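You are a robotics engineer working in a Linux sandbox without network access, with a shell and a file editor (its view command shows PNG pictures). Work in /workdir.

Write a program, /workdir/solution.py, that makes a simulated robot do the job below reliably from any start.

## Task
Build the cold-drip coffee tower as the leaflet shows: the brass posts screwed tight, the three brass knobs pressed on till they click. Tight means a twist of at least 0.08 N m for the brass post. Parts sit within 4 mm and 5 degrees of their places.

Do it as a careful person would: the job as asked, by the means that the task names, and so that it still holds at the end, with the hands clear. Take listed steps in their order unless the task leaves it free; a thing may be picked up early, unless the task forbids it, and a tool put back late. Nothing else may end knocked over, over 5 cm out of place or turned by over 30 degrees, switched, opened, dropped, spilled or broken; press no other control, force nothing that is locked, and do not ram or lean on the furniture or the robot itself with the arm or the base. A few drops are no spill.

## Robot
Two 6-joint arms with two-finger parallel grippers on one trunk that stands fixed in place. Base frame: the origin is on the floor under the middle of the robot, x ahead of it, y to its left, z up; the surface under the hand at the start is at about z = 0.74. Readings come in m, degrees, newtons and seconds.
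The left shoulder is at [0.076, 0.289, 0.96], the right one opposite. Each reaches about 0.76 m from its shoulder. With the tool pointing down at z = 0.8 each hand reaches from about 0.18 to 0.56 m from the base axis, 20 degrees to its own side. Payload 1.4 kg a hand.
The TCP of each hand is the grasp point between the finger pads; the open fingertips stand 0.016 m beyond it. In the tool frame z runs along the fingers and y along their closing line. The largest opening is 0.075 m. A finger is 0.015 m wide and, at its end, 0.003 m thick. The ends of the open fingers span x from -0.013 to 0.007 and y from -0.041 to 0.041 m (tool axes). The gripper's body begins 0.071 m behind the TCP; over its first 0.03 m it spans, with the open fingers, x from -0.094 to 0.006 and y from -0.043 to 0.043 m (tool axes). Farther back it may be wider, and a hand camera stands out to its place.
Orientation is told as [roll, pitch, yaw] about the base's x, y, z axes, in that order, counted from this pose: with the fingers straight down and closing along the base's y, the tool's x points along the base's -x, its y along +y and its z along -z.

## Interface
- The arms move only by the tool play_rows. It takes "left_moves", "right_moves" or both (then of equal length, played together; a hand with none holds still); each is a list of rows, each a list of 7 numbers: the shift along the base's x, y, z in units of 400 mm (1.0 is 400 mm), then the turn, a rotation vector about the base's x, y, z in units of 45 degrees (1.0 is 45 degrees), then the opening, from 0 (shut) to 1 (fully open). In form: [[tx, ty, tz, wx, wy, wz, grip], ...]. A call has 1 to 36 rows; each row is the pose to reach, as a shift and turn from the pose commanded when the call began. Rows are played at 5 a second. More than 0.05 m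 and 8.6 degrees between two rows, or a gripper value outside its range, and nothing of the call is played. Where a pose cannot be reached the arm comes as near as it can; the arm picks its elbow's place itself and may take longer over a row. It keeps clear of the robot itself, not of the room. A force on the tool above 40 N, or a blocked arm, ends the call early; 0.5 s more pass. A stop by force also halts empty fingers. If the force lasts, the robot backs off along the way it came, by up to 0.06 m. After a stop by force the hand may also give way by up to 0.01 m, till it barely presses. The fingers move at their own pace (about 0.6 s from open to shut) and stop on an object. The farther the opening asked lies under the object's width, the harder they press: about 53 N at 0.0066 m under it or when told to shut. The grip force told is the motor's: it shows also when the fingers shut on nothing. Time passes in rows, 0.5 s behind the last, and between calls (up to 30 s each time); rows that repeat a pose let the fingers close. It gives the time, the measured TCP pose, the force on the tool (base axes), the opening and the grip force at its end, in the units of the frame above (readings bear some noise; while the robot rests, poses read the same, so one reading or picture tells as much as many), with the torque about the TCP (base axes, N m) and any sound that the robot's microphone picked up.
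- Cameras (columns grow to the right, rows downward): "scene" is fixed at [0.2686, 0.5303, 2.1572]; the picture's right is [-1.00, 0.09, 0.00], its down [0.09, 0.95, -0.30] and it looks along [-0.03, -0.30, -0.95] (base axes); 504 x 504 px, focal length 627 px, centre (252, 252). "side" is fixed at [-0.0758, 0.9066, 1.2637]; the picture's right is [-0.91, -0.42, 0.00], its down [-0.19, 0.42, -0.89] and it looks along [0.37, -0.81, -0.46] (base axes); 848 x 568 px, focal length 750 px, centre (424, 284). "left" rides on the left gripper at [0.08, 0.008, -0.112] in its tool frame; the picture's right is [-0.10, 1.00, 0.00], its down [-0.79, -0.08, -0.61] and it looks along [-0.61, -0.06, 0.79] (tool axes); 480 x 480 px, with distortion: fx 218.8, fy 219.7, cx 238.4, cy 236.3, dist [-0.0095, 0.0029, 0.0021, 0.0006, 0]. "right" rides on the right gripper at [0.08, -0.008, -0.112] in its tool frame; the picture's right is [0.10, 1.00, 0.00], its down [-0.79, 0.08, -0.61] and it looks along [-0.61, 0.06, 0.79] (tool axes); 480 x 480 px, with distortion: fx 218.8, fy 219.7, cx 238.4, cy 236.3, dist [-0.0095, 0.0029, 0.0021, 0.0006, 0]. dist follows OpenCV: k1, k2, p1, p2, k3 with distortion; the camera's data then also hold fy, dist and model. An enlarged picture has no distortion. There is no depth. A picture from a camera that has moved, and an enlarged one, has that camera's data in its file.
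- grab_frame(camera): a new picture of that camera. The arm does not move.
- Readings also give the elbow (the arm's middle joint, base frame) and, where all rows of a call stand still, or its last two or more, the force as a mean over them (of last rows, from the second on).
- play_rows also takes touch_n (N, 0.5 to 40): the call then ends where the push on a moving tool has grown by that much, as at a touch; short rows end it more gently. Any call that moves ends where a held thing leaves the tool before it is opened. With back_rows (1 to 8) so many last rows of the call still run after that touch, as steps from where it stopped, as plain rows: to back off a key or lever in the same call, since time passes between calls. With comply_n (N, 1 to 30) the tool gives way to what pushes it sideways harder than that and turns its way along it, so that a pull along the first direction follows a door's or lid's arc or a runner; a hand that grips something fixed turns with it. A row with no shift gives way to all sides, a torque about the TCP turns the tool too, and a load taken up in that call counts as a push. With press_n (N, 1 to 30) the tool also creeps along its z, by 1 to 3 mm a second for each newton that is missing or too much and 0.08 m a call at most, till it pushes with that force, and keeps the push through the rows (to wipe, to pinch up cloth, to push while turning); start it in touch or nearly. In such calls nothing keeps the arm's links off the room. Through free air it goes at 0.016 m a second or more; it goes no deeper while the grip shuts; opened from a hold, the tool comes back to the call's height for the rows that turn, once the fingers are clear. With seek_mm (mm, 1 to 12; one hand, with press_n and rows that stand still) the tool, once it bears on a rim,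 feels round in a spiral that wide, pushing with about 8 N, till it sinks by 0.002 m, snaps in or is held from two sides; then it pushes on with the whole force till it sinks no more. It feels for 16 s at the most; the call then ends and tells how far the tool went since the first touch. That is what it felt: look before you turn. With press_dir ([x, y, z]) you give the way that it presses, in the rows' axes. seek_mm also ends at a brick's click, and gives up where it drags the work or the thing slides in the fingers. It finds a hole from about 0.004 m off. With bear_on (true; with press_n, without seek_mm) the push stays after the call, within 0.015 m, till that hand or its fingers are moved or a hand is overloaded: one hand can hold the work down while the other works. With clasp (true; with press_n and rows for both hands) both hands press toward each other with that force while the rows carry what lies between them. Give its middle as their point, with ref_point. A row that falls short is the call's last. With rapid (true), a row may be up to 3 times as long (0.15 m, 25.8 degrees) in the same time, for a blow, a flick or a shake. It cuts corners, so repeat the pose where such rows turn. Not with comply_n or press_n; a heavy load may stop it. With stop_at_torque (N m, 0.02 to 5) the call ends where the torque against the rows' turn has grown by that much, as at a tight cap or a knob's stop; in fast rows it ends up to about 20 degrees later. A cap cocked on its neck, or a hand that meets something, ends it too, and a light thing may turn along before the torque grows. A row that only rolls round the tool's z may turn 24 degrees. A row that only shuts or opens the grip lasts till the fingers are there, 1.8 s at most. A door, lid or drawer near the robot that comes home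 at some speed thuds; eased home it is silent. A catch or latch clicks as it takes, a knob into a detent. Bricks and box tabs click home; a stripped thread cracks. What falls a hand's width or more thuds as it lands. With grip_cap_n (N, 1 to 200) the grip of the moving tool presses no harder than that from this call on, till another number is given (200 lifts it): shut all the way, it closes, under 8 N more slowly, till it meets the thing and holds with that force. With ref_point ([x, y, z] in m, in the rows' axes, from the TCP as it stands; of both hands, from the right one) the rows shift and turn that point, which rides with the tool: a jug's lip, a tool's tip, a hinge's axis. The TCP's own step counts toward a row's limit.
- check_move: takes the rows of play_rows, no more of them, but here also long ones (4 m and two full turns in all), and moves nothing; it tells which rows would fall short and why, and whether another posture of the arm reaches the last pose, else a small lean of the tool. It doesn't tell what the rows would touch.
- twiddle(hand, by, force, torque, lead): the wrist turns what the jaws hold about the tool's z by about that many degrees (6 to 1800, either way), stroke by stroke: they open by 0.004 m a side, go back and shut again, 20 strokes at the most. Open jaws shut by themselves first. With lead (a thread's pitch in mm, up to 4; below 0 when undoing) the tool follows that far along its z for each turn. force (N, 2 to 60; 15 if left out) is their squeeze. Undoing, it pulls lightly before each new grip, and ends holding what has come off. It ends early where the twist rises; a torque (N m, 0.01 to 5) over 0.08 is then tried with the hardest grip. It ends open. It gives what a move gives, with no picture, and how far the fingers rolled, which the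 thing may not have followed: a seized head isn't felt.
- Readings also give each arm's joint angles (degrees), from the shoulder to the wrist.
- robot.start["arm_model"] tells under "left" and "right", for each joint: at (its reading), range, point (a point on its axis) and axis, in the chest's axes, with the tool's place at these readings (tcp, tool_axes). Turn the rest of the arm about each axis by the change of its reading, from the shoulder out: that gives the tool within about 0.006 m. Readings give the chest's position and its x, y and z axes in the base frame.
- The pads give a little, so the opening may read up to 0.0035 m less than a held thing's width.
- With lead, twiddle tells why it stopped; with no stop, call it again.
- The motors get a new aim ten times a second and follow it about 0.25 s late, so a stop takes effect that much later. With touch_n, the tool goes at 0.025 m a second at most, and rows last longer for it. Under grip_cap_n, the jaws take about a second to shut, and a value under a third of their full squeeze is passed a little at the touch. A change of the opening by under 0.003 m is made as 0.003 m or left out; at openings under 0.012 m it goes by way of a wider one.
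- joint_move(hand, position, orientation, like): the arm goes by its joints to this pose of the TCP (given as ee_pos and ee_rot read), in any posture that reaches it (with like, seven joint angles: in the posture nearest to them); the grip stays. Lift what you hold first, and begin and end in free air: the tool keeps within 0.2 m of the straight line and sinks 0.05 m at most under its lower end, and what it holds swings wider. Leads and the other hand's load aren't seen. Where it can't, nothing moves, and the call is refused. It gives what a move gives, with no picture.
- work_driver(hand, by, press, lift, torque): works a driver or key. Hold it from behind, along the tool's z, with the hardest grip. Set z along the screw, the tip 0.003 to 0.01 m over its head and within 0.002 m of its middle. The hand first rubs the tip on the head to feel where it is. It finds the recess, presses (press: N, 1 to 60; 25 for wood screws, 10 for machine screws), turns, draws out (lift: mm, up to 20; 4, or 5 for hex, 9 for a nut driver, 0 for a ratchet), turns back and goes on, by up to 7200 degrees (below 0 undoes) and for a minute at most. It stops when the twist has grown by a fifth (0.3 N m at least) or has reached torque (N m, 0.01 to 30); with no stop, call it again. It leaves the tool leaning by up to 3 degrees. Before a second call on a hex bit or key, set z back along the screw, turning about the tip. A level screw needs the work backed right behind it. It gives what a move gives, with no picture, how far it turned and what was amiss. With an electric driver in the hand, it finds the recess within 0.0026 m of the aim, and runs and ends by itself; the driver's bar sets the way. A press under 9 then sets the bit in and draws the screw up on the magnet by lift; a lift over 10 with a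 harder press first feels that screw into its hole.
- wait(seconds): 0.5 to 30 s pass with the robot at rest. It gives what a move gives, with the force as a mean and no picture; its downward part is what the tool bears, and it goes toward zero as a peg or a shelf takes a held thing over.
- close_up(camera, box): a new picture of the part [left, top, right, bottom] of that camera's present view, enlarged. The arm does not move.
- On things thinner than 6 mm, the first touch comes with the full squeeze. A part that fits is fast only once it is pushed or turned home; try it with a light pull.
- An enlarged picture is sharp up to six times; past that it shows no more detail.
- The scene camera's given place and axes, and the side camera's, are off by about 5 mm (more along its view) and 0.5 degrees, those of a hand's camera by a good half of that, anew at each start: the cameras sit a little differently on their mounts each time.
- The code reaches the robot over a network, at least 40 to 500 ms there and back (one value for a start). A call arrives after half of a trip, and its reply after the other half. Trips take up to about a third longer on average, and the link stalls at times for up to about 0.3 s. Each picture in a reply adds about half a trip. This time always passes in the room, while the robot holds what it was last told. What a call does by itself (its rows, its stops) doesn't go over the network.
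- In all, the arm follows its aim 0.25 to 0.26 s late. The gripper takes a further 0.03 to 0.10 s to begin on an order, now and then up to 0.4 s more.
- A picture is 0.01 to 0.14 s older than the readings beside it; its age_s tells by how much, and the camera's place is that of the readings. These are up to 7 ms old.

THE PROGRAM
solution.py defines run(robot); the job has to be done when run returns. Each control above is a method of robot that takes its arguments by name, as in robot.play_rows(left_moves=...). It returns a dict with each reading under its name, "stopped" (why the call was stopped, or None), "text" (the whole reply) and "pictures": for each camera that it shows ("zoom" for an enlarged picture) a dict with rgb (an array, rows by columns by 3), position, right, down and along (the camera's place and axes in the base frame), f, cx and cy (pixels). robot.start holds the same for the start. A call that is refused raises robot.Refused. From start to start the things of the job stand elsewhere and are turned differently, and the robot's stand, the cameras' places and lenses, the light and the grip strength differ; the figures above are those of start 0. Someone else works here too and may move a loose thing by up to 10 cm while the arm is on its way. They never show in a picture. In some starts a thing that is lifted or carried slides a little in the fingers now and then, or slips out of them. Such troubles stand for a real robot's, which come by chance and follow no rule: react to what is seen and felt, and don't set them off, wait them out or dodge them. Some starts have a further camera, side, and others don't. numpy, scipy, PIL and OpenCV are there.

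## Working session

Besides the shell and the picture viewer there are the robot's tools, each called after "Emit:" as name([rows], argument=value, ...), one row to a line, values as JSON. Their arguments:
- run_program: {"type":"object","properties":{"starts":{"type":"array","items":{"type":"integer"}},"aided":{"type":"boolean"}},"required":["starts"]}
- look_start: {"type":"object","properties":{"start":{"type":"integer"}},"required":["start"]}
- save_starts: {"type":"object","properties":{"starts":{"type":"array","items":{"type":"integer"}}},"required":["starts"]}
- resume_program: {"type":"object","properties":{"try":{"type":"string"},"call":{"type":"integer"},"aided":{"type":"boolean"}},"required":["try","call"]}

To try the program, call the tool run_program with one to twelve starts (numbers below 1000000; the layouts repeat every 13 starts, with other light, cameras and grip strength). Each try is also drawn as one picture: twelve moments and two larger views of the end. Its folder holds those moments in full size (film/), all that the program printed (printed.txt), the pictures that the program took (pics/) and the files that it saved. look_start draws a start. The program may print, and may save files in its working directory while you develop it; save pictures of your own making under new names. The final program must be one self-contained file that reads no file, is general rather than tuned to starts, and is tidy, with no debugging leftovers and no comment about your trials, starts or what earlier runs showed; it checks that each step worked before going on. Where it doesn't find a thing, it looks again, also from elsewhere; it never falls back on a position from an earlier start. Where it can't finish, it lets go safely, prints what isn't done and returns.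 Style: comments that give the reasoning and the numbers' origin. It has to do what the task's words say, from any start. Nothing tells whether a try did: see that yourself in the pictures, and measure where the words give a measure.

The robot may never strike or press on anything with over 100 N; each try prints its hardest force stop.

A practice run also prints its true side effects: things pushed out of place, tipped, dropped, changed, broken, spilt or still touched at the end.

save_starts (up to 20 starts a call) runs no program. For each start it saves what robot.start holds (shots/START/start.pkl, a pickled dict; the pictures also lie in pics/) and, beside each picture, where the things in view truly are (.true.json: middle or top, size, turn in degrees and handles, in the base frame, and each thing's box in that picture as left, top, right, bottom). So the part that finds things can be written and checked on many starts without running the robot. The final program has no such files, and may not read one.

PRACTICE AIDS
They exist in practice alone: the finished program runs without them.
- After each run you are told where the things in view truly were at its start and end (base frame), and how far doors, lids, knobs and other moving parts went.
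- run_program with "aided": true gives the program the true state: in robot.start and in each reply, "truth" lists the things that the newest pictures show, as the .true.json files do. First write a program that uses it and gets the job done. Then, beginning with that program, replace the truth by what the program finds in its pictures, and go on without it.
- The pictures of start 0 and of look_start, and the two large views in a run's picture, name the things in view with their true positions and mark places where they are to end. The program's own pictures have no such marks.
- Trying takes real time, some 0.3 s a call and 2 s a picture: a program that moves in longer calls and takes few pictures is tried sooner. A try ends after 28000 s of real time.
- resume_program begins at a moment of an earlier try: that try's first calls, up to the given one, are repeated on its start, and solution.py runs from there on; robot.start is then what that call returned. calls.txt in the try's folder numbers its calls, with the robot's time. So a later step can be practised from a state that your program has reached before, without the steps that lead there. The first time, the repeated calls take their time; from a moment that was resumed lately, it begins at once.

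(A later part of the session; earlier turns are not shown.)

```bash
cd /workdir; sed -n 540,1062p src/f_job.py
```

```text
    def options(self, part):
        """All ways to take a part: (cost, arm, family of grasps, its easiest)."""
        kind, T, found = part.kind, part.T, []
        support = max(apply(T, kind.hull)[:, 2].min(), TABLE) + 3 * MM  # heights are known to about so much
        for arm in self.arms:
            room = self.room(arm, part)
            for extra, family in part.grasps():
                cost = room.ease(arm, T @ family, rise_of(kind, family[0], T), opening_for(part.width()), support)
                cost += (family[:, 2, 1] / 0.2) ** 2  # for a skew
                found.append((cost.min() + extra, arm, family, family[cost.argmin()]))
        return found

    def plan(self, part, later=None, spots=None):
        """The easiest way to bring a part toward its place: (cost, arm, grasp in the part's axes, poses
        on the table to put it down and take it anew, or None).  With `later`, the job as it will stand
        then, the part is only to be put where it will be handy, at one of these `spots` or any."""
        spots = self.free_spots(part) if spots is None else spots
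        if part.lean():
            return self.plan_righting(part, spots)
        kind, handling, options, then = part.kind, HANDLING[part.kind], self.options(part), later or self
        seat = self.base @ pose(then.places(kind)[0])
        support = seat[2, 3] + handling.entry * (not kind.plate)
        rooms = {(job, arm): job.room(arm, part) for job in {self, then} for arm in self.arms}
        puts = [rooms[then, arm].ease(arm, seat @ family, self.approach(kind, grasp), handling.release, support).min()
                for _, arm, family, grasp in options]
        plans = [(np.inf if later else take + put, arm, grasp, None)
                 for (take, arm, _, grasp), put in zip(options, puts)]
        if min(plan[0] for plan in plans) > 2 and len(spots):
            takes = [option[0] for option in options]
            there = {job: [rooms[job, arm].ease(arm, spots[:, None] @ family, rise_of(kind, grasp),
                                                opening_for(handling.width), TABLE).min(1)
                           if take < min(takes) + 3 or put < min(puts) + 3 else np.full(len(spots), np.inf)
                           for (take, arm, family, grasp), put in zip(options, puts)] for job in {self, then}}
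            onward = np.min([cost + put for cost, put in zip(there[then], puts)], axis=0) + 1.5  # for the regrasp
            plans += [(take + min(cost + onward), arm, grasp, rests(kind, spots[np.argmin(cost + onward)]))
                      for (take, arm, _, grasp), cost in zip(options, there[self])]
        return min(plans, key=lambda plan: plan[0])

    def plan_righting(self, part, spots):
        """The same for a part that has tumbled.  The hand pitches it by a right angle or so and
        puts it down; failing that it only lays it where, and the way round, that will be easy."""
        kind, lean = part.kind, part.lean()
        goals = [(90 * DEG, 0)] if lean > 160 * DEG else [(0.0, 0), (RIGHTING[kind][2], 0.5)]
        rooms, plans, lays = {arm: self.room(arm, part) for arm in self.arms}, [(np.inf, None, None, None)], []

        def put(arm, H, lean):
            """The cost of each pose at the spots; they serve as well to take it from."""
            rest, poses = kind.resting(lean), rests(kind, spots, lean)
            if apply(rest @ inv(H), finger_points(0))[:, 2].min() < MM:
                return np.full(poses.shape[:2], np.inf)
            return rooms[arm].ease(arm, poses @ inv(H), rise_of(kind, inv(H), rest), opening_for(part.width()), TABLE)
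        if not len(spots):
            return plans[0]
        onward = np.inf
        for take, arm, family, grasp in self.options(part):
            H = squared(grasp if take < np.inf else family[len(family) // 2], part.T)
            cost, goal = min(((put(arm, H, goal) + extra, goal) for goal, extra in goals), key=lambda way: way[0].min())
            plans.append((take + cost.min(), arm, grasp, rests(kind, spots[cost.min(1).argmin()], goal)))
            lays.append((take + 3, arm, grasp, put(arm, H, lean)))
            onward = np.minimum(onward, lays[-1][3] + cost.min())
        poses = rests(kind, spots, lean).reshape(-1, 1, 4, 4)
        plans += [(take + np.min(cost + onward), arm, grasp, poses[np.argmin(cost + onward)])
                  for take, arm, grasp, cost in lays]
        return min(plans, key=lambda plan: plan[0])

    def free_spots(self, part, shunned=None):
        """Poses on bare table, well apart, amid the places where the parts stood, and far from a `shunned` pose."""
        grid, extent = cell_points(5).reshape(-1, 3), part.kind.extent(part.T)
        grid = grid[(grid[:, :2] @ self.area[:, :2].T + self.area[:, 2]).max(1) < -extent / 2]
        bare = np.uint8(self.room(self.arms[0], part).heights < TABLE + MM)
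        free = np.minimum(CELL * cv2.distanceTransform(bare, cv2.DIST_L2, 3)[cell(grid)],
                          norm(grid - self.base[:3, 3], axis=1) - BASE.radius) - extent
        if shunned is not None:
            free *= norm((grid - shunned[:3, 3])[:, :2], axis=1) > 0.17 + extent
        spots, spacing = [], max(0.06, 5 * CELL * np.sqrt(np.sum(free > 0.015) / 16))  # to make 16 or so
        while free.max() > 0.015:
            spots.append(grid[free.argmax()])
            free[norm(grid - spots[-1], axis=1) < spacing] = 0
        return upright(np.reshape(spots, (-1, 3)), yaw_of(part.T) * part.kind.plate)

    # Handling

    def descend(self, arm, goal, rise):
        """Take the open hand straight down to `goal` from `rise` above it."""
        arm.vet(goal)
        arm.settle(raised(goal, rise), PAD, 1.5 * MM, tries=3)
        arm.move(goal, 0.06)

    def grip(self, arm, goal, part, force):
        """Settle the open hand at `goal` and close it on a part."""
        error = arm.settle(goal, PAD, 1.0 * MM, height=0.7, tries=6)
        error > 1.5 * MM and LOG('  settle', error * 1e3)
        if error > 5 * MM:
            arm.barred.append(arm.q)
            raise Trouble(f"the fingers do not get round the {part.kind.name}")
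        arm.grip(0, grip_cap_n=force)
        STATUS(arm, '  gripped')
        if abs(arm.width - part.width()) > 5 * MM:
            raise Trouble(f"the fingers did not get the {part.kind.name}")

    def pick(self, part, later=None, spots=None):
        """Take a part up.  Gives the poses to put it down at, if it cannot go straight to its place."""
        kind, handling = part.kind, HANDLING[part.kind]
        self.study(part)
        for _ in range(4):
            cost, arm, grasp, poses = self.plan(part, later, spots)
            if cost == np.inf:  # it, or what is in the way, may have been seen wrongly
                raise Lost(f"no grasp of the {kind.name} suits both its places")
            LOG('PICK', kind.name, arm.side, 'cost %.2f tilt %.0f' % (cost, np.arcsin(-(part.T @ grasp)[2, 0]) / DEG), part.T[:3, 3] * 1e3, 'lean %.0f' % (lean_of(part.T) / DEG), '' if poses is None else 'to lean %.0f' % (lean_of(poses[0]) / DEG))
            rise = rise_of(kind, grasp, part.T)
            above = raised(part.T @ grasp, rise)
            seen = self.share(arm, part, above)
            seen < 0.8 and LOG('  share', seen)
            viewpoint = above if seen > 0.5 else next(self.vantages(arm, part, seen + 0.4), above)
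            self.travel(arm, viewpoint, opening_for(part.width()))
            before, part.T = part.T, self.locate(arm, part)
            if apart(before, part.T) < 8 * MM and norm(offset(before, part.T)[3:]) < 8 * DEG:
                break
        else:
            raise Trouble(f"the {kind.name} is seen differently each time")
        if viewpoint is not above:
            self.travel(arm, raised(part.T @ grasp, rise))
        self.descend(arm, part.T @ grasp, rise)
        self.grip(arm, part.T @ grasp, part, handling.grip)
        H = inv(arm.tool()) @ part.T
        if kind.plate:
            H[1, 3] = inv(grasp)[1, 3]  # the closing pads bring it to their middle
        else:
            H = squared(inv(H), part.T)
        self.held, self.pending, part.screwed, arm.load = Hold(arm, part, H), None, 0.0, handling.weight
        on_table = not part.lean() and part.T[2, 3] < TABLE + RACK_TOP / 2
        arm.move(raised(arm.tool(), rise), 0.05)
        STATUS(arm, '  lifted')
        self.sight_held()
        # What has slid far hangs by its top and would soon fall, so it goes back where it stood.
        # Not so a post from the rack: it has length to spare.
        if on_table and offset(H, self.held.H)[2] < -12 * MM:
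            self.set_down(levelled(part.T, TABLE)[None])
            raise Trouble(f"the {kind.name} slid in the fingers")
        return poses

    def set_down(self, poses):
        """Put the held part on the table, at the easiest of these poses."""
        hold = self.held
        arm, part, kind = hold.arm, hold.part, hold.part.kind
        self.sight_held()
        rise = max(map(hold.rise, poses[::max(len(poses) - 1, 1)]), default=0)
        cost = self.room(arm, part).ease(arm, poses @ inv(hold.H), rise, opening_for(hold.width), TABLE)
        if cost.min(initial=np.inf) == np.inf:
            raise Trouble(f"there is no room to put the {kind.name} down")
        spot = poses[cost.argmin()]
        LOG('SET DOWN', kind.name, spot[:3, 3] * 1e3, cost.min(), 'tilt %.0f' % (np.arcsin(-(spot @ inv(hold.H))[2, 0]) / DEG))
        self.travel(arm, raised(spot @ inv(hold.H), rise))
        self.sight_held()
        goal, foot = spot @ inv(hold.H), hold.H[:3, 3]
        arm.vet(goal)
        arm.move(raised(goal, 8 * MM), 0.06)
        arm.settle(raised(goal, 6 * MM), foot, 1.5 * MM, tries=4)
        arm.move(raised(goal, -6 * MM), 0.015)  # heights are known to about 4 mm
        T = arm.tool() @ hold.H
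        STATUS(arm, f'  set {offset(spot, T) * U6}')
        if not hold.lean or lean_of(T) < RIGHTING[kind][2] + 12 * DEG:  # it falls upright about its lowest point
            low = kind.hull[apply(T, kind.hull)[:, 2].argmin()]
            T = levelled(upright(apply(T, low), yaw_of(T)) @ pose(-low), TABLE)
        self.let_go(T, opening_for(hold.width))

    def put_aside(self, shunned=None):
        """Put the held part down anywhere, upright or else as it rested."""
        hold, spots = self.held, self.free_spots(self.held.part, shunned)
        self.set_down(np.stack([rests(hold.part.kind, spots, lean) for lean in {0.0, hold.lean}]).reshape(-1, 4, 4))

    def aim(self, seat):
        """The tool pose that puts the held part on `seat` (tower axes)."""
        hold, at = self.held, seat[:3, 3]
        kind = hold.part.kind
        view = self.sight_held(apply(self.base @ seat, circle(kind.radius + 8 * MM, 0, 12)[0]))
        goal = self.sight_tower(hold.arm, at, view) @ seat
        below, its_place = self.built[-1]
        if kind.name in ("screen", "lid"):  # they go into a part that has play itself
            cover = [(kind.bulk, inv(view.pose) @ hold.part.T), (self.tower_shape(), inv(view.pose) @ goal @ inv(seat))]
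            fit = self.sight_seated(view, below, goal @ pose(its_place - at), cover)
            LOG('  into', below.name, round(fit.score, 2), offset(goal @ pose(its_place - at), view.pose @ fit.T) * U6)
            goal[:2, 3] += 0.7 * (apply(view.pose @ fit.T, at - its_place) - goal[:3, 3])[:2]
        return goal @ inv(hold.H)

    def insert(self, at):
        """Bring the held part to its place `at` in the tower."""
        hold = self.held
        arm, kind = hold.arm, hold.part.kind
        handling, approach = HANDLING[kind], self.approach(kind, inv(hold.H))
        seats = rests(kind, pose(at))
        cost = self.room(arm, hold.part).ease(arm, self.base @ seats @ inv(hold.H), approach, handling.release,
                                              TABLE + at[2] + handling.entry * (not kind.plate))
        if cost.min() == np.inf:
            raise Trouble(f"the {kind.name} cannot be set in as it is held")
        seat = seats[cost.argmin()]
        self.travel(arm, raised(self.base @ seat @ inv(hold.H), approach))
        self.sight_held()
        self.sight_tower(arm, at + 0.1 * UP * (kind.name == "carafe"))
        arm.vet(self.base @ seat @ inv(hold.H))
        arm.move(raised(self.base @ seat @ inv(hold.H), handling.entry + 7 * MM), 0.06)
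        for out, side in SEARCH:
            goal = self.aim(seat)
            ahead = arm.bearing(goal[:3, 3])
            if self.lower(goal, out * heading(ahead) + side * heading(ahead + 90 * DEG)):
                return
            arm.move(raised(goal, handling.entry + 5 * MM), 0.04)
        raise Trouble(f"the {kind.name} does not go in")

    def lower(self, goal, aside):
        """One go at bringing the held part down to its seat.  The push stays at a few
        newtons: more would bend the wrist aside, drag the tower or turn the part in the pads."""
        arm, kind, foot = self.held.arm, self.held.part.kind, self.held.H[:3, 3]
        handling = HANDLING[kind]

        def over():
            return apply(arm.tool(), foot) - apply(goal, foot)
        # It starts from where the shoulder's arc meets the entry 3 mm farther down.
        arc = arm.jacobian(arm.q, foot)[:3, 1]
        start = pose(aside + 3 * MM * arc / arc[2]) @ raised(goal, handling.entry)
        if arm.settle(start, foot, lever=0.06 if kind.plate else 0.005, tries=8) > 4 * MM:
            LOG('!! in the way', over() * 1e3)
            return False  # something is in the way
        LOG('  land', (over() - arc / arc[2] * (over()[2] - handling.entry)) @ upright(yaw=arm.bearing(goal[:3, 3]))[:3, :3] * 1e3)
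        for depth in (8 * MM, 13 * MM):
            arm.nod(foot, handling.entry - depth - over()[2])
            LOG('   dip', over() @ upright(yaw=arm.bearing(goal[:3, 3]))[:3, :3] * 1e3)
            if over()[2] < handling.entry - 3 * MM:
                break
        else:
            return False
        push = 0.0
        while (here := over())[2] > handling.rest + 1.5 * MM and push < 4:
            # A pin leads a slim part; the others have play and are steered to the middle.
            stay = pose(here * (1, 1, 0) * (kind.count > 1))
            arm.move(raised(stay @ goal, max(here[2] - 8 * MM, handling.rest - 2 * MM)), 0.015, push=push)
            STATUS(arm, f'   down {push} {over() @ upright(yaw=arm.bearing(goal[:3, 3]))[:3, :3] * 1e3}')
            if over()[2] > here[2] - 1.2 * MM:
                push += 2.5 if over()[2] > handling.rest + 3 * MM else np.inf
        return over()[2] < min(handling.rest + 3 * MM, handling.entry - 2.5 * MM)

    def press(self, arm, heard):
        """Push the gripped knob straight down, harder step by step, till more snaps than `heard` are heard."""
        q, start = arm.q, arm.tool()
        for push in range(8, 37, 2):  # the pads hold about 28 N, which takes a command of 36
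            if arm.snaps > heard or abs(arm.command - arm.q).max() > BLOCKED or not arm.trace([q] * 2, push=push):
                break
            STATUS(arm, f'  push {push:.0f} lag {abs(arm.command - arm.q).max() / DEG:.1f} {(arm.tool() - start)[:3, 3] * 1e3}')
        arm.move(raised(start, -MM))
        return arm.snaps > heard

    def press_home(self, part, at):
        """Take a knob that stands on its pin anew and press it, in a posture in which the
        soft wrist has a short lever, or two of its joints share it."""
        opening, options = opening_for(part.width()), []
        for arm in self.arms:
            room = self.room(arm, part)
            for tilt in DEG * np.arange(0, 61, 2.5):
                tools = pose(at) @ grasps(KNOB, tilt, 5 * MM)[0]
                weakness = np.maximum(34 - arm.strength(arm.solve(self.base @ tools)[0]), 0)
                cost = room.ease(arm, self.base @ tools, 0.025, opening, TABLE + at[2]) + weakness / 2 + tilt ** 2
                options.append((cost.min(), arm, tools[cost.argmin()]))
        cost, arm, tool = min(options, key=lambda option: option[0])
        if cost == np.inf:
            raise Trouble("neither hand can press the knob")
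        LOG('PRESS HOME', arm.side, cost, np.arcsin(-tool[2, 0]) / DEG)
        self.travel(arm, raised(self.base @ tool, 0.025), opening)
        goal = self.sight_tower(arm, at) @ tool
        self.descend(arm, goal, 0.025)
        self.grip(arm, goal, part, HANDLING[KNOB].grip)
        snapped = self.press(arm, arm.snaps)
        if not snapped:
            arm.barred.append(arm.q)
        arm.grip(opening)
        arm.move(raised(goal, 0.025), 0.05)
        return snapped, arm

    def let_go(self, T, opening):
        """Open the hand over a part that rests at T, and rise clear of it."""
        hold, self.held = self.held, None
        rise = hold.rise(hold.arm.tool() @ hold.H)
        hold.arm.load, hold.part.T = 0.0, T
        hold.arm.grip(opening)
        hold.arm.move(raised(hold.arm.tool(), rise), 0.06)

    def sits(self, arm, at):
        """Whether the pending part sits at its place; till it is fast it may stand 5 mm proud."""
        part, kind = self.pending, self.pending.kind
        view = arm.look(outline(kind, self.base @ pose(at), 0.012))
        tower = self.sight_tower(arm, at + kind.height / 2 * UP, view)
        cover = [(self.tower_shape(), inv(view.pose) @ tower)]
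        fit = self.sight_seated(view, kind, tower @ pose(at), cover)
        if fit.score < 0.35:  # it may lie askew
            fit = view.find(kind.shape, inv(view.pose) @ tower @ pose(at), 0.02,
                            leeway_of(kind, 6 * MM, 8 * MM, 8 * DEG), cover, count=6)
        off = offset(tower @ pose(at), view.pose @ fit.T)
        SNAP(view, [(kind.shape, fit.T, cover)], f'inspect {fit.score:.2f}')
        LOG('INSPECT', kind.name, round(fit.score, 2), off * U6)
        again, part.missed = part.missed, fit.score < 0.35
        if part.missed:  # it is given up only after a second look
            self.pending = None if again else part
            raise (Lost if again else Trouble)(f"the {kind.name} is not seen in the tower")
        part.T = self.base @ pose(at) @ nudge(off)
        return norm(off[:2]) < 3.5 * MM and abs(off[2]) < (3 if part.fast else 8) * MM and norm(off[3:]) < 4 * DEG

    def tighten(self, part, at):
        """Screw a standing brass post down, clockwise, stroke by stroke."""
        opening, options = opening_for(part.width()), []
        for arm in self.arms:
            room, post = self.room(arm, part), levelled(self.base @ pose(at))
            post = upright(post[:3, 3], arm.bearing(post[:3, 3]) + np.pi)
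            for tilt in TILTS:
                family = grasps(BRASS_POST, tilt, 0.062)[0]
                easy = room.ease(arm, post @ family, 0.065, opening, TABLE) < 2
                runs = np.flatnonzero(np.diff(np.r_[0, easy, 0])).reshape(-1, 2)
                # Best are strokes of up to half a turn, a slight tilt, and the arm that is there.
                merit = (arm is self.last) - 8 * abs(tilt - 10 * DEG)
                options += [(min(b - a, 19) + merit, arm, tilt, yaw_of(post) + YAWS[[b - 1, a]])
                            for a, b in runs if b - a > 3]
        if not options:
            raise Trouble("neither hand can turn the brass post")
        _, arm, tilt, (first, last) = max(options, key=lambda option: option[0])
        LOG('TIGHTEN', arm.side, tilt / DEG, (first - last) / DEG)
        grasp = grasps(BRASS_POST, tilt, 0.062)[0][0]

        def at_post(tower, yaw):
            return upright(apply(tower, at + 2 * MM * UP), yaw) @ grasp
        self.travel(arm, raised(at_post(self.base, first), 0.065), opening)
        tower = self.sight_tower(arm, at + 0.03 * UP)
        self.descend(arm, at_post(tower, first), 0.065)
        steps = np.linspace(0, last - first, 2 + int((first - last) / (7.5 * DEG)))[1:]
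        tight, most = False, part.screwed + 2400 * DEG
        while part.screwed < most:
            tower = self.sight_tower(arm, at + 0.03 * UP)
            self.grip(arm, at_post(tower, first), part, 30)
            start, centre = arm.tool(), apply(arm.tool(), PAD)
            path = arm.solve(raised(turned(start, centre, steps), steps / (2 * np.pi) * MM))[0]
            # The thread has four turns.  Toward its end the twist is read every 30, then
            # every 15 degrees, as going on with a tight post would turn the loose base.
            done = 0
            while done < len(path):
                piece = path[done:][:2 if part.screwed > 1370 * DEG else 4 if part.screwed > 950 * DEG else None]
                arm.trace(piece, push=1.0)
                done, part.screwed = done + len(piece), part.screwed + abs(steps[0]) * len(piece)
                STATUS(arm, f'  stroke {part.screwed / DEG:.0f} lag {(arm.command - arm.q) / DEG}')
                if arm.moment[2] > 0.15:
                    break
            # Friction adds 0.08 N m to the reading, rarely 0.14.  So 0.18 in a second,
            # short turn with a firmer grip proves the 0.08 asked for.
            if arm.moment[2] > 0.13 or part.screwed > 1300 * DEG:
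                arm.send([arm.command], grip_cap_n=45)
                arm.trace(arm.solve(turned(arm.tool(), centre, DEG * np.array([-2, -4])))[0], push=1.0)
                STATUS(arm, f'  proof lag {(arm.command - arm.q) / DEG}')
                tight = arm.moment[2] > 0.18
            arm.grip(opening)
            if tight:
                break
            back = np.linspace(first + steps[done - 1], first, 2 + len(steps) // 2)[1:]
            arm.trace(arm.solve(at_post(tower, back))[0], rapid=True)
        arm.move(raised(arm.tool(), 0.065), 0.06)
        return tight, arm

    # The steps

    def clear_ahead(self):
        """Move the parts that the grown tower would put out of reach, while it is still low."""
        for part in self.loose:
            later, earlier = copy(self), list(HANDLING)[:list(HANDLING).index(part.kind)]
            later.built = self.built + [(kind, at) for kind in earlier for at in self.places(kind)]
            later.loose = [other for other in self.loose if other.kind not in earlier]
            then, now = (min(option[0] for option in job.options(part)) for job in (later, self))
            then > 1.5 and LOG('ahead', part.kind.name, then, now)
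            if then > max(now + 1.5, 2.2) and self.plan(part, later)[0] < np.inf:
                self.set_down(self.pick(part, later))

    def make_room(self, part):
        """Move one of the things that keep the hands from a part, or from the spots to take it anew at."""
        def cost(others):
            job = copy(self)
            job.loose = [part, *others]
            return job.plan(part)[0]
        limit, harmless, blocking = cost([]) + 6, [], []
        if self.plan(part)[0] <= limit:
            return
        # On a table thought bare they are put back, the farthest first; the order varies after each survey.
        luck = np.random.default_rng(self.surveys)
        for other in sorted(self.loose, key=lambda other: luck.uniform(0, 0.1) - apart(other.T, part.T)):
            if other is not part:
                (harmless if cost([*harmless, other]) < limit else blocking).append(other)
        LOG('BLOCKING', limit, [(other.kind.name, other.T[:2, 3] * 1e3) for other in blocking])
        for other in blocking:
            spots = self.free_spots(other)
            costs = np.array([cost([*harmless, Part(other.kind, spot)]) for spot in spots])
            for good in (spots[costs < limit - 4], spots[costs < limit]):
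                if self.plan(other, self, good)[0] < np.inf:
                    return self.set_down(self.pick(other, self, good))

    def bring(self, kind, at):
        """Fetch a part of this kind and let go of it at its place.  Gives the arm."""
        parts = [self.pending] if self.pending else [part for part in self.loose if part.kind is kind]
        if not parts:
            self.vain.clear()  # one of those places may have been right after all
            raise Lost(f"no {kind.name} is to be seen")
        cost, part = min(((self.plan(part)[0], part) for part in parts), key=lambda choice: choice[0])
        self.study(part)
        if (cost > 6 or part.lean()) and not self.pending:
            self.make_room(part)
        for _ in range(5):
            poses = self.pick(part)
            if poses is None:
                break
            self.set_down(poses)
        else:
            raise Trouble(f"the {kind.name} cannot be brought to the tower")
        arm = self.last = self.held.arm
        heard = arm.snaps
        self.insert(at)
        self.pending = part
        if kind is KNOB:
            part.fast = self.press(arm, heard)
        self.let_go(self.base @ pose(at), HANDLING[kind].release)
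        return arm

    def return_to(self, at):
        """Bring a hand over the pending part, to look at it.  Gives the arm."""
        part = self.pending
        part.T = self.base @ pose(at)
        cost, arm, _, grasp = min(self.options(part), key=lambda option: option[0])
        if cost == np.inf:
            raise Trouble(f"neither hand gets to the {part.kind.name}")
        self.travel(arm, raised(part.T @ grasp, rise_of(part.kind, grasp)), opening_for(part.width()))
        return arm

    def fit_part(self, kind, at):
        """One step of the leaflet, or what a setback has left of it."""
        if not (self.pending and self.sits(self.return_to(at), at)):
            if not self.sits(self.bring(kind, at), at):
                raise Trouble(f"the {kind.name} does not sit right")
        part = self.pending
        if not part.fast:
            part.fast, arm = (self.tighten if kind is BRASS_POST else self.press_home)(part, at)
            if not (self.sits(arm, at) and part.fast):
                part.fast = False
                raise Trouble(f"the {kind.name} does not get fast")
        self.loose.remove(part)
        self.built.append((kind, at))
        self.pending = None

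    def free_hands(self, trouble=None):
        """After a setback: draw the hand back, and put down what it still holds."""
        hold = self.held
        if hold and hold.empty():
            part, self.held, hold.arm.load = hold.part, None, 0.0
            self.fallen.add(part.kind)
            # What falls from just over its place may well have landed on it.
            seat = self.base @ pose(self.places(part.kind)[0])
            if part.kind is self.due() and apart(hold.arm.tool() @ hold.H, seat) < 0.015:
                self.pending = part
            else:
                self.loose.remove(part)
        for arm in self.arms:
            if not self.parked(arm):
                arm.relax()
                if arm.opening == 0 and not self.held:
                    arm.grip(min(arm.width + 9 * MM, FULL))
                if self.room(arm).clearance(arm, arm.q, arm.width) < 0.02:
                    arm.move(raised(arm.tool(), 0.065), 0.05)
        if self.held:
            self.pending = None
            self.put_aside(self.base if isinstance(trouble, TowerLost) else None)  # it may stand anywhere near

    def persist(self, step):
        """Do a step; after a setback put things in order and try again, twelve times in all."""
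        trouble, doubt = None, None
        for _ in range(12):
            try:
                if trouble or self.held:
                    self.free_hands(trouble)
                if doubt and self.area is not None:
                    self.fallen.add(self.due())
                    self.survey(tower=isinstance(doubt, TowerLost))
                doubt = None
                return step()
            except (Trouble, self.robot.Refused, LinAlgError) as error:
                LOG('!! SETBACK', repr(error))
                print(f"Setback: {error}.")
                trouble = error
                if isinstance(error, Lost) and not isinstance(doubt, TowerLost):
                    doubt = error
        raise trouble

    def work(self):
        for arm in self.arms:
            arm.jump(arm.solve(self.parking(arm))[0])
        self.persist(self.get_ready)
        with suppress(Trouble):  # it only makes later steps easier
            self.persist(self.clear_ahead)
        self.build()

    def build(self):
        while kind := self.due():
            CHECKPOINT(self, f'{len(self.built):02d}')
            at = self.places(kind)[0]
            self.persist(lambda: self.fit_part(kind, at))

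    def leave(self):
        """End with empty hands, clear of the tower."""
        try:
            self.persist(lambda: (self.free_hands(), *map(self.park, self.arms)))
        except Exception as error:
            print(f"The hands could not be cleared: {error}.")


def run(robot):
    job = Job(robot)
    try:
        job.work()
    except Exception as error:  # whatever it was, the hands must still let go
        print(f"Stopped: {error}.")
    job.leave()
    lacking = job.lacking()
    left = ", ".join(f"{lacking[kind]} x {kind.name}" for kind in HANDLING if kind in lacking)
    print(f"Not done: {left}." if left else "The tower is built.")
```

```bash
cd /workdir; cp -r src src_034; cat dev/lp.sh; cat dev/m_post.py; cat dev/an84.py; cat dev/an85.py; cat dev/an86.py; cat dev/an83.py
```

```text
#!/bin/bash
grep "DROPPED\|PINNED\|TRUTH\|STUDY\|SETBACK\|PICK.*lean [1-9]\|locate.* 0.[0-5]\|SET DOWN\|BLOCKING\|HANGS\|STOPPED\|found.*post.*lean [1-9]\|found.*post.*(0.[2-4]" /workdir/runs/$1/log.txt | sed -E 's/([0-9]{2,})\.[0-9]*/\1/g; s/ +/ /g; s/brass post/BR/; s/black post/BK/; s/!! //; s/^\[([0-9]+) [0-9]+\]/\1/; s/crossing.*//; s/SETBACK //; s/suits both.*//; s/, (True|False)//; s/(locate .. [0-9.]*).*/\1/; s/(TRUTH.*tilt [0-9]+).*/\1/' | cut -c1-${W:-110} | awk '/TRUTH/{k=$3 $4 $5 $6; if(s[k]++)next}1' | tr '\n' ';'; echo


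def truth_of(job,kind):
    r=job.robot.r.close_up(camera='scene',box=[0,0,504,504]); job.robot.n+=1
    for t in r.get('truth') or []:
        if 'post' in t['name'] and 'rack' not in t['name'] and (t['tilt'] or t['foot_top_z'][0]<.75): LOG('  TRUTH',t['name'],(np.array(t['centre'])+job.shift)*1e3,'tilt',t['tilt'],t['foot_top_z'])
def run(robot):
    n=int(os.getcwd().split('start')[1]); rng=np.random.default_rng(n); BLACK_POST=KIT['black post']
    ck=open('/workdir/dev/resume.txt').read().strip() if robot.start['time']>1 else None
    todo=[None]; lift=Job.sight_held; survey=Job.survey; sits=Job.sits
    def sight_held(job,*a):
        what,todo[0]=todo[0],None; hold=job.held; arm=hold.arm
        if what and hold.part.kind.post:
            T=arm.tool(); foot=(T@hold.H)[2,3]-TABLE-RACK_TOP
            if what=='pin':
                arm.move(raised(T,-foot-MM),.04); arm.grip(.02); tips=apply(arm.tool(),finger_points(0))[:,2].min()
                arm.move(raised(arm.tool(),TABLE+RACK_TOP+.8*hold.part.kind.height+rng.uniform(.004,.011)-tips),.04); arm.grip(0); arm.move(raised(arm.tool(),.045),.05); LOG('PINNED',arm.width)
            else:
                way=heading(rng.random()*6.28)*(rng.uniform(.003,.012) if what=='way' else .001)
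                G=raised(T,(rng.uniform(.02,.06) if what=='lift' else .075)-foot); arm.move(G,.05)
                Q=arm.solve(pose(np.outer(np.arange(1,6),way))@G)[0]; rows=arm.rows(Q); k=list(rows)[0]
                for r in rows[k][rng.integers(1,4):]: r[6]=(hold.width+4*MM)/FULL
                arm.take(job.robot.play_rows(**rows)); arm.jump(arm.q); arm.move(raised(arm.tool(),.06),.06); arm.grip(0); LOG('DROPPED',what,hold.part.kind.name); raise Lost('dropped')
        return lift(job,*a)
    def survey2(job,*a,**k):
        c=survey(job,*a,**k)
        if job.area is not None: truth_of(job,None); CHECKPOINT(job,f's{job.surveys-1}')
        return c
    def sits2(job,arm,at):
        f,job.pending.fast=job.pending.fast,False; p=job.pending; r=sits(job,arm,at); p.fast=f; return r
    Job.sight_held,Job.survey,Job.sits=sight_held,survey2,sits2; Job.tighten=lambda job,p,at:(True,job.last)
    res=[]
    try:
        job=RESTORE(robot,ck) if ck else Job(Proxy(robot))
        if not ck:
            for arm in job.arms: arm.jump(arm.solve(job.parking(arm))[0])
            job.persist(job.get_ready)
        whats=list(rng.permutation(['pin','lift','way']))
        while job.due() is BRASS_POST:
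            CHECKPOINT(job,f'{len(job.built):02d}'); at=job.places(BRASS_POST)[0]; todo[0]=None if ck else whats.pop(); res.append(todo[0])
            job.persist(lambda: job.fit_part(BRASS_POST,at))
        res.append('brass ok'); job.due=lambda: BLACK_POST; job.fallen.discard(BRASS_POST)
        for what in ('way','lift'):
            if ck: break
            def drop():
                parts=[p for p in job.loose if p.kind is BLACK_POST and not p.lean() and p.T[2,3]>TABLE+.007]
                if parts: todo[0]=what; job.pick(parts[rng.integers(len(parts))])
                raise Lost('none')
            try: drop()
            except Trouble as e: job.free_hands(e)
            res.append(what); job.fallen.add(BLACK_POST); job.survey()
        def right():
            for _ in range(8):
                parts=[p for p in job.loose if p.kind is BLACK_POST]
                if len(parts)<3: raise Lost('not all seen')
                parts=[p for p in parts if p.lean()]
                if not parts: return
                part=min(parts,key=lambda p:job.plan(p)[0]); job.study(part); job.make_room(part); poses=job.pick(part)
                job.set_down(poses) if poses is not None else job.put_aside()
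            raise Trouble('loop')
        job.persist(right); res.append('black ok')
    except Exception as e:
        LOG(traceback.format_exc()); res.append('FAIL '+repr(e)[:200])
    job.leave(); truth_of(job,None); print(*res)
exec(open('/workdir/dev/an83.py').read().split("if __name__")[0])
job=RESTORE(None,'runs/032_start146/ck02_304.pkl'); cams=loadcams('runs/032_start146/cams1.pkl')
for fallen in ({BRASS_POST},{BRASS_POST,KIT['black post']}):
    t0=time.time(); wanted=job.lacking(); taken=job.tower()
    finds=weigh(cams,wanted,taken,job.stands,fallen,[])
    for kind,T in choose(finds,wanted,taken,.22):
        if kind.post: print(kind.name,(T@kind.centre)[:3,3]*1e3,'lean %.0f yaw %.0f'%(lean_of(T)/DEG,np.arctan2(T[1,2],T[0,2])/DEG),[(round(t[0],2),bool(t[3].cover)) for t in finds if t[1] is T])
    print(time.time()-t0, job.shift)
exec(open('/workdir/dev/an83.py').read().split("if __name__")[0])
job=RESTORE(None,'runs/032_start146/ck02_304.pkl'); cams=loadcams('runs/032_start146/cams1.pkl')
import cProfile,pstats
wanted=job.lacking(); taken=job.tower()
cProfile.run("finds=weigh(cams,wanted,taken,job.stands,{KIT['black post']},[])",'/tmp/p')
pstats.Stats('/tmp/p').sort_stats('cumtime').print_stats(14)
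for kind,T in choose(finds,wanted,taken,.22):
    if kind.post: print(kind.name,(T@kind.centre)[:3,3]*1e3,'lean %.0f yaw %.0f'%(lean_of(T)/DEG,np.arctan2(T[1,2],T[0,2])/DEG),[(round(t[0],2),bool(t[3].cover)) for t in finds if t[1] is T])
print([[len(p) for v,p in c] for c in cams])
exec(open('/workdir/dev/an83.py').read().split("if __name__")[0])
job=RESTORE(None,'runs/032_start146/ck02_304.pkl'); cams=loadcams('runs/032_start146/cams1.pkl')
cams=[[(v,p[(abs(p-(.42,.25,.74))<.17).all(1)]) for v,p in c] for c in cams[:2]]
wanted={KIT['black post']:3}; taken=job.tower()
finds=weigh(cams,wanted,taken,job.stands,{KIT['black post']},[])
ims=[]
for m,T,kind,v in sorted(finds,key=lambda f:-f[0])[:12]:
    im=overlay(v,[(kind.shape,inv(v.pose)@T,[])]); c=(T@kind.centre)[:3,3]; u=v.pixels(apply(inv(v.pose),c)); r=.08*v.focal[0]/norm(v.pose[:3,3]-c)
    im=cv2.resize(cv2.getRectSubPix(im,(int(2*r),)*2,tuple(map(float,u))),(280,280)); cv2.putText(im,'%.2f %s l%.0f'%(m,(c*1e3).astype(int),lean_of(T)/DEG),(3,16),0,.5,(0,0,255),2); ims.append(im)
cv2.imwrite('pics/a.png',np.vstack([np.hstack(ims[k:k+4]) for k in range(0,12,4)]))
exec(open('/workdir/dev/lib.py').read())
def loadcams(f):
    out=[]
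    for k,c in enumerate(pickle.load(open(f,'rb'))):
        S=[]
        for rgb,focal,centre,P,p in c:
            v=mkview(rgb,focal,centre); v.focal,v.centre,v.pose=focal,centre,P
            if k: v.cover=[(Shape(),np.eye(4))]
            S.append((v,p))
        out.append(S)
    return out
if __name__=='__main__':
    cams=loadcams(sys.argv[1]); at=np.array(eval(sys.argv[2])); ims=[]
    for c in cams:
        for v,p in c:
            if (abs(p-at)[:,:2].max(1)<.1).any():
                u=v.pixels(apply(inv(v.pose),at)); r=.09*v.focal[0]/norm(v.pose[:3,3]-at)
                ims.append(cv2.resize(cv2.getRectSubPix(v.rgb[:,:,::-1].copy(),(int(2*r),)*2,tuple(map(float,u))),(300,300)))
    ims+=[0*ims[0]]*(-len(ims)%4)
    cv2.imwrite('pics/a.png',np.vstack([np.hstack(ims[k:k+4]) for k in range(0,len(ims),4)]))
```

```bash
cd /workdir; cat src/b_shapes.py | sed -n 120,239p; cat src/c_vision.py
```

```text
            .rim(7.5, 17.1, 0.5).rim(4, 19.6, 0.5))


def carafe_shape():
    shape = Shape().wall(29, 2, 29, 46, 0.7, opaque=False).rim(28.5, 0.5, 0.3)
    return shape.wall(26.8, 50.3, 22.5, 63.3, 1.5).rim(26.8, 50.3).rim(22.5, 63.3).rim(22.9, 69, 0.5)


def cup_shape():
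    shape = Shape().wall(28, 18, 28, 48, opaque=False).rim(28, 48).rim(26, 48, 0.5)
    shape.wall(25.6, 20, 25.6, 36, 0.5).rim(25.6, 36).rim(28, 18, 0.5)
    return shape.wall(22, 2, 22, 18, 0.5).rim(21, 0, 0.3)


def screen_shape():
    shape = Shape().wall(23.6, 0, 23.6, 2, 0).rim(23.6, 2).wall(4, 2, 4, 11, 0.5)
    return shape.wall(6.5, 11, 6.5, 20.5).rim(6.2, 20.7, 0.5).rim(6.5, 11, 0.5)


def tank_shape():
    shape = Shape().wall(29, 18, 29, 78, opaque=False).rim(29, 78).rim(27, 78, 0.5)
    return shape.rim(29, 18, 0.5).wall(17.2, 3, 17.2, 18, 0.5).rim(17.2, 3, 0.3)


def lid_shape():
    shape = Shape().wall(29, 7, 29, 11.6).rim(29, 7, 0.5).rim(28.7, 11.9).wall(24, 0, 26, 7, 0.3)
    return shape.rim(24, 0, 0.2).wall(6, 12, 6, 20, 0).wall(9, 20, 9, 29.3, 0.5).rim(8.7, 29.7, 0.5)


class Kind:
    """A kind of part: its shape, the cylinder round it, the colour that level rings (r, z) on it
    show, the leans at which it may rest when it has tumbled, and the colour it then has, if another."""

    def __init__(self, name, shape, radius, height, colour, rings, count=1, leans=(), flank=None):
        self.name, self.shape, self.count, self.colour = name, shape, count, colour
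        self.radius, self.height, self.leans = radius * MM, height * MM, DEG * np.array(leans)
        self.centre = pose(self.height / 2 * UP)
        self.hull = np.vstack([np.zeros(3), *(line[0] for line in shape.lines)])
        self.probes = np.vstack([circle(r * MM, z * MM, 16 // len(rings))[0] for r, z in rings])
        self.plate, self.post = bool(shape.plates), "post" in name
        self.floor = TABLE + RACK_TOP * self.post  # what it stands on at first
        self.period = 120 * DEG * self.plate  # the turn after which it looks the same
        self.bulk = Shape().wall(radius, 0, radius, height, 0) if shape.glass else shape
        self.side = side = copy(self)
        if flank:  # one cannot see through a vessel from the side
            side.colour, side.probes = flank, circle(self.radius / 2, self.height / 2, 16)[0]
            side.shape = copy(shape)
            side.shape.solids = shape.solids + shape.glass

    def tumbled(self, T):
        """Whether it has fallen over; a post that leans by 8 degrees needs something to lean on."""
        return lean_of(T) > (8 if self.post else 45) * DEG

    def look(self, T):
        """The kind as it shows at T."""
        return self.side if self.tumbled(T) else self

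    def resting(self, lean):
        """Its pose with its centre over the origin, its axis leaning toward x and its lowest point at 0."""
        T = pose(rotation=rot((0, lean, 0))) @ inv(self.centre)
        return raised(T, -apply(T, self.hull)[:, 2].min())

    def tumbles(self, yaws):
        """The poses other than upright in which it may rest, turned by these yaws."""
        return [upright((self.floor - TABLE) * UP, yaw) @ self.resting(lean)
                for lean in self.leans for yaw in (yaws if lean < np.pi else yaws[:1])]

    def extent(self, T):
        """How far it reaches from its centre, about, as seen from above."""
        return max(self.radius, self.height / 2 * np.sin(lean_of(T)))


# Colours as logarithms against the table's: brightness, red over green and
# green over blue; each with its spread under different lights.
DARK_WOOD, PALE_WOOD = ((-0.57, 0.06, -0.04), (0.3, 0.11, 0.18)), ((0.13, -0.04, 0), (0.2, 0.06, 0.1))
BRASS, BLACK = ((-0.42, 0.13, 1.3), (0.5, 0.16, 0.6)), ((-1.3, 0.03, 0.18), (0.55, 0.2, 0.38))
COFFEE, LEATHER = ((-1.03, 0.11, 0), (0.25, 0.1, 0.18)), ((-0.35, 0.05, 0.14), (0.22, 0.12, 0.2))
STEEL, BLUE = ((0.1, -0.22, -0.3), (0.45, 0.08, 0.12)), ((-0.38, -0.46, -0.4), (0.42, 0.2, 0.22))
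GLASS, DEEP_BLUE = ((-0.1, -0.21, -0.24), (0.45, 0.08, 0.09)), ((-0.45, -0.6, -0.47), (0.35, 0.2, 0.18))
BARE = (0, 0, 0), (0.4, 0.07, 0.12)

PROPPED = (15, 32, 50, 70, 90)  # a post may come to lean on its neighbours at any angle

# The plainest to tell come first; what they cover is not searched again.
KIT = {kind.name: kind for kind in (
    Kind("base", base_shape(), 82, 29, DARK_WOOD, [(40, 18), (20, 18)]),
    Kind("dark shelf", shelf_shape(23), 75, 10, DARK_WOOD, [(36, 10)]),
    Kind("pale shelf", shelf_shape(18), 75, 10, PALE_WOOD, [(32, 10)]),
    Kind("tank", tank_shape(), 29, 78, BLUE, [(18, 35), (18, 60)], 1, (52, 90, 180), DEEP_BLUE),
    Kind("cup", cup_shape(), 28, 48, COFFEE, [(13, 36)], 1, (68, 90, 180), GLASS),
    Kind("lid", lid_shape(), 29, 30, DARK_WOOD, [(19, 12)], 1, (138,)),
    Kind("screen", screen_shape(), 24, 21, STEEL, [(16, 2)], 1, (132,)),
    Kind("brass post", post_shape(89.9, 22), 7.5, 112, BRASS, [(3, z) for z in (15, 38, 60, 82)], 3, PROPPED),
    Kind("black post", post_shape(71.9, 18), 7.5, 90, BLACK, [(3, z) for z in (12, 30, 48, 65)], 3, PROPPED),
    Kind("carafe", carafe_shape(), 29, 69, LEATHER, [(24.5, 56)], 1, (90, 180), GLASS),
    Kind("knob", knob_shape(), 9, 20, BRASS, [(4, 7), (4, 13)], 3, (90,)))}

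# A finger in tool axes, as its camera shows it: at each z, the x of the pad's
# far edge and the finger's thickness.  The near edge runs at x = 6.2.
FINGER = MM * np.array([(14.2, -5.75, 2.3), (6.2, -13.5, 4.0), (-6.8, -22.9, 6.0),
                        (-18.8, -30.3, 9.8), (-30.8, -38.0, 15.1), (-48.0, -58.0, 24.0), (-60.0, -94.0, 31.0)])


def finger_shape(width):
    shape = Shape()
    z, far, thick = FINGER[:-1].T
    for side in (-1, 1):
        inner = np.c_[far, np.full(len(z), side * width / 2), z]
        outer = np.c_[np.full(len(z), 6.2 * MM), side * (width / 2 + thick), z]
        tip = np.array([(4.5 * MM, side * (width / 2 + y * MM), 17.2 * MM) for y in (0.5, 2.5)])
        for line in (inner, outer):
            shape.lines += [(*segment(a, b, 5), 1.0) for a, b in zip(line[:4], line[1:5])]
        shape.lines.append((*segment(*tip, 3), 3.0))
        across = np.array([0, 1, 0])
        shape.solids.append(solid(np.vstack([tip, inner, outer, inner + (outer - inner) * across,
                                             outer + (inner - outer) * across])))
    body = [(x, y, z) for x in (-0.094, 0.008) for y in (-0.07, 0.07) for z in (-0.2, -0.052)]
    shape.solids.append(solid(np.array(body)))
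    return shape


# -------------------------------------------------------------------- vision

def hidden(points, eye, solids, margin):
    """Which points lie behind one of the solids, grown by `margin`."""
    covered = np.zeros(len(points), bool)
    for planes in solids:
        height = points @ planes[:, :3].T + planes[:, 3] - margin
        rate = (eye - points) @ planes[:, :3].T
        t = -height / np.where(abs(rate) < 1e-12, 1e-12, rate)
        covered |= np.where(rate < 0, t, 0).max(1) < np.where(rate >= 0, t, 1).min(1)
    return covered


def sectors(normals):
    return np.rint(np.arctan2(normals[:, 1], normals[:, 0]) * 8 / np.pi).astype(int) % 8


class Fit:
    """A shape's pose in camera axes, the share of its edges (0 to 1) that the picture
    bears out, how firmly the picture fixes the pose, and the leeway that is left."""

    def __init__(self, T, leeway, score=0.0, information=np.zeros((6, 6))):
        self.T, self.score, self.information = T, score, information
        self.leeway = np.linalg.cholesky(inv(information + inv(leeway @ leeway.T)))

    def widened(self, shift, turn):
        """The leeway with such errors of the camera's own pose added."""
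        return np.linalg.cholesky(self.leeway @ self.leeway.T + np.diag(np.repeat([shift, turn], 3) ** 2))


class View:
    """A picture, with the means to lay a shape's edges over it."""

    def __init__(self, picture):
        self.rgb = cv2.GaussianBlur(picture["rgb"], (0, 0), 0.8)
        self.size = np.array(self.rgb.shape[1::-1])
        self.focal = np.array([picture["f"], picture.get("fy", picture["f"])])
        self.centre = np.array([picture["cx"], picture["cy"]]) - 0.5  # to array indices
        self.distortion = picture.get("dist")
        axes = np.c_[picture["right"], picture["down"], picture["along"]]
        self.told = pose(picture["position"], Rotation.from_matrix(axes).as_matrix())
        self.pose = self.told
        self.cover = []  # (shape, its pose in camera axes) of what stands in the way
        self.known_strengths = {}

    def pixels(self, points):
        u = points[..., :2] / np.maximum(points[..., 2:], 1e-3)
        if self.distortion is not None:
            k1, k2, p1, p2 = self.distortion[:4]
            x, y = u[..., 0], u[..., 1]
            r2 = np.minimum(x * x + y * y, 4)
            u = u * (1 + k1 * r2 + k2 * r2 * r2)[..., None] + np.stack(
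                [2 * p1 * x * y + p2 * (r2 + 2 * x * x), p1 * (r2 + 2 * y * y) + 2 * p2 * x * y], -1)
        return u * self.focal + self.centre

    def contains(self, u):
        return ((u > 3) & (u < self.size - 4)).all(-1)

    def colours(self, u):
        u = u.astype(np.float32)
        return np.float32(cv2.remap(self.rgb, u[..., 0], u[..., 1], cv2.INTER_LINEAR, borderMode=cv2.BORDER_REPLICATE))

    def uncovered(self, points, cover=()):
        """Which points (camera axes) are in the picture and in plain sight."""
        free = self.contains(self.pixels(points)) & (points[:, 2] > 0.02)
        for shape, T in [*self.cover, *cover]:
            free &= ~hidden(apply(inv(T), points), inv(T)[:3, 3], shape.solids, 0.8 * MM)
        return free

    def edges(self, shape, T, cover=()):
        """The visible edge points, their weights, pixels and image normals."""
        eye = inv(T)[:3, 3]
        points, tangents, weights = shape.edges(eye)
        keep = self.uncovered(apply(T, points), cover) & ~hidden(points, eye, shape.solids, -0.3 * MM)
        points, tangents = points[keep], tangents[keep]
        u = self.pixels(apply(T, points))
        along = unit(self.pixels(apply(T, points + 1e-4 * tangents)) - u)
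        return points, weights[keep], u, along[:, ::-1] * (-1, 1)

    def nearest_edges(self, u, normals, span):
        """Per point, the strongest near colour step along its normal: (pixels off, strength)."""
        reach = int(min(2 * span.max(), 40)) + 3
        steps = np.arange(-reach, reach + 1)
        line = u[:, None] + steps[None, :, None] * normals[:, None]
        along = (normals[:, ::-1] * (1, -1))[:, None]
        colour = sum(self.colours(line + k * along) for k in (-2, 0, 2)) / 3
        change = colour[:, 2:] - colour[:, :-2]
        grey = change.mean(-1, keepdims=True)
        # Hue counts double: shadows change only the brightness.
        size = np.sqrt(grey[..., 0] ** 2 + 4 * ((change - grey) ** 2).mean(-1))
        before, here, after = size[:, :-2], size[:, 1:-1], size[:, 2:]
        contrast = here / (colour[:, 2:-2].mean(-1) + 40)
        strength = np.where((here >= before) & (here > after), contrast / (contrast + 0.08), 0)
        place = steps[2:-2] + np.clip(0.5 * (before - after) / np.minimum(before - 2 * here + after, -1e-6),
                                      -0.5, 0.5)
        best = np.arange(len(u)), (strength * np.exp(-0.5 * (place / span[:, None]) ** 2)).argmax(1)
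        return place[best], strength[best]

    def refine(self, shape, T, leeway, cover=(), spans=(3, 2, 1, 0.6, 0.4), prior=None):
        """Draw the shape onto the picture's edges, searching `spans` mm round by
        round.  The columns of `leeway` are its likely departures from `prior`."""
        prior = T if prior is None else prior
        # Blur and shading make things look a fraction of a pixel stouter or thinner.  This
        # swell is a seventh unknown; else a thin post would seem millimetres nearer or farther.
        doubt = 0.04 * MM + 0.25 * abs(T[2, 3]) / self.focal[0]
        stiffness, swell = block_diag(inv(leeway @ leeway.T), doubt ** -2), 0.0
        for span in spans:
            points, weights, u, normals = self.edges(shape, T, cover)
            if len(points) < 12:
                return Fit(T, leeway)
            outward = unit(points * (1, 1, 0))

            def across(T, swell):
                """How far each edge point lies along its normal."""
                return ((self.pixels(apply(T, points + swell * outward)) - u) * normals).sum(1)
            scale = self.focal[0] * MM / apply(T, points)[:, 2]  # pixels per mm
            span = np.maximum(span * scale, 1.5)
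            place, strength = self.nearest_edges(u, normals, span)
            slope = np.stack([across(T @ nudge(d[:6]), d[6]) for d in 1e-5 * np.eye(7)], 1) / 1e-5
            # An edge is good to 0.15 mm and 0.4 pixels; four neighbours count as one.
            trust = weights * strength ** 2 / (4 * ((0.15 * scale) ** 2 + 0.4 ** 2))
            for _ in range(4):
                error = place - across(T, swell)
                w = trust / (1 + (2 * error / span) ** 2) ** 2
                information = slope.T @ (slope * w[:, None])
                step = np.linalg.solve(information + stiffness,
                                       slope.T @ (w * error) - stiffness @ np.r_[offset(prior, T), swell])
                T, swell = T @ nudge(step[:6]), np.clip(swell + step[6], -0.4 * MM, 0.4 * MM)
        shared = information[:6, 6]
        information = information[:6, :6] - np.outer(shared, shared) / (information + stiffness)[6, 6]
        support = strength * np.exp(-0.5 * (error / np.maximum(0.3 * scale, 1)) ** 2)
        return Fit(T, leeway, np.average(support, weights=weights), information)

    def strengths(self, stride):
        """Per sector of direction, how much of an edge (0 to 1) each pixel is."""
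        if stride not in self.known_strengths:
            image = cv2.GaussianBlur(np.log(self.rgb + np.float32(30)), (0, 0), 0.6 * stride)
            image = 2 * image - image.mean(-1, keepdims=True)
            dx, dy = (cv2.Sobel(image, -1, *order) * stride / 8 for order in ((1, 0), (0, 1)))
            angles = np.arange(8, dtype=np.float32)[:, None, None] * np.float32(np.pi / 8)
            xx, xy, yy = ((a * b).mean(-1) for a, b in ((dx, dx), (dx, dy), (dy, dy)))
            size = np.sqrt(abs(xx * np.cos(angles) ** 2 + xy * np.sin(2 * angles) + yy * np.sin(angles) ** 2))
            across = np.maximum(size - np.roll(size, 4, axis=0), 0)
            self.known_strengths[stride] = across / (across + 0.03)
        return self.known_strengths[stride]

    def sweep(self, shape, T, reach, cover=(), count=1):
        """Slide the shape's edges over the picture by up to `reach` m.  Gives,
        for the best matches, the turn of the camera that brings it there."""
        points, weights, u, normals = self.edges(shape, T, cover)
        if len(points) < 12:
            return []
        middle = apply(T, points).mean(0)
        scale = self.focal[0] / middle[2]
        stride = max(1, int(0.6 * MM * scale))
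        reach = int(reach * scale / stride + 1) * stride
        sector = sectors(normals)
        votes = np.zeros((2 * reach // stride + 1,) * 2, np.float32)
        for k, strength in enumerate(self.strengths(stride)):
            strength = np.pad(strength, reach)
            for (x, y), w in zip(np.rint(u[sector == k]).astype(int), weights[sector == k]):
                votes += w * strength[y:y + 2 * reach + 1:stride, x:x + 2 * reach + 1:stride]
        turns = []
        for _ in range(count):
            y, x = np.unravel_index(votes.argmax(), votes.shape)
            cv2.circle(votes, (int(x), int(y)), max(2, int(2 * MM * scale / stride)), 0, -1)
            ray = middle / middle[2]
            moved = ray + np.r_[(np.array([x, y]) * stride - reach) / self.focal, 0]
            turns.append(pose(rotation=rot(np.cross(unit(ray), unit(moved)))))
        return turns

    def find(self, shape, T, reach, leeway, cover=(), count=3):
        """The best fit within about `reach` m, across the line of sight, of T.  Where
        several look much alike, the one that strains the leeway least wins."""
        starts, points = [T], self.edges(shape, T, cover)[0]
        for turn in self.sweep(shape, T, reach, cover, count):
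            # Of all ways to get there, take the likeliest under the leeway.
            middle = points.mean(0)
            u = self.pixels(apply(T, middle))
            slope = np.stack([self.pixels(apply(T @ nudge(d), middle)) - u for d in 1e-5 * leeway.T], 1)
            step = np.linalg.pinv(slope / 1e-5) @ (self.pixels(apply(turn @ T, middle)) - u)
            starts.append(T @ nudge(leeway @ step))
        fits = [self.refine(shape, start, leeway, cover, prior=T) for start in starts]
        return max(fits, key=lambda fit: fit.score - 0.008 * norm(inv(leeway) @ offset(T, fit.T)) ** 2)


def frame(view, points):
    """The square of the view round points in camera axes; enlarging is sharp up to six times."""
    u = np.clip(view.pixels(points), 0, view.size)
    half = np.clip(np.ptp(u, axis=0).max() / 2, view.size.min() / 12, view.size.min() / 2)
    middle = np.clip((u.min(0) + u.max(0)) / 2, half, view.size - half)
    return np.r_[middle - half, middle + half].astype(int).tolist()
```

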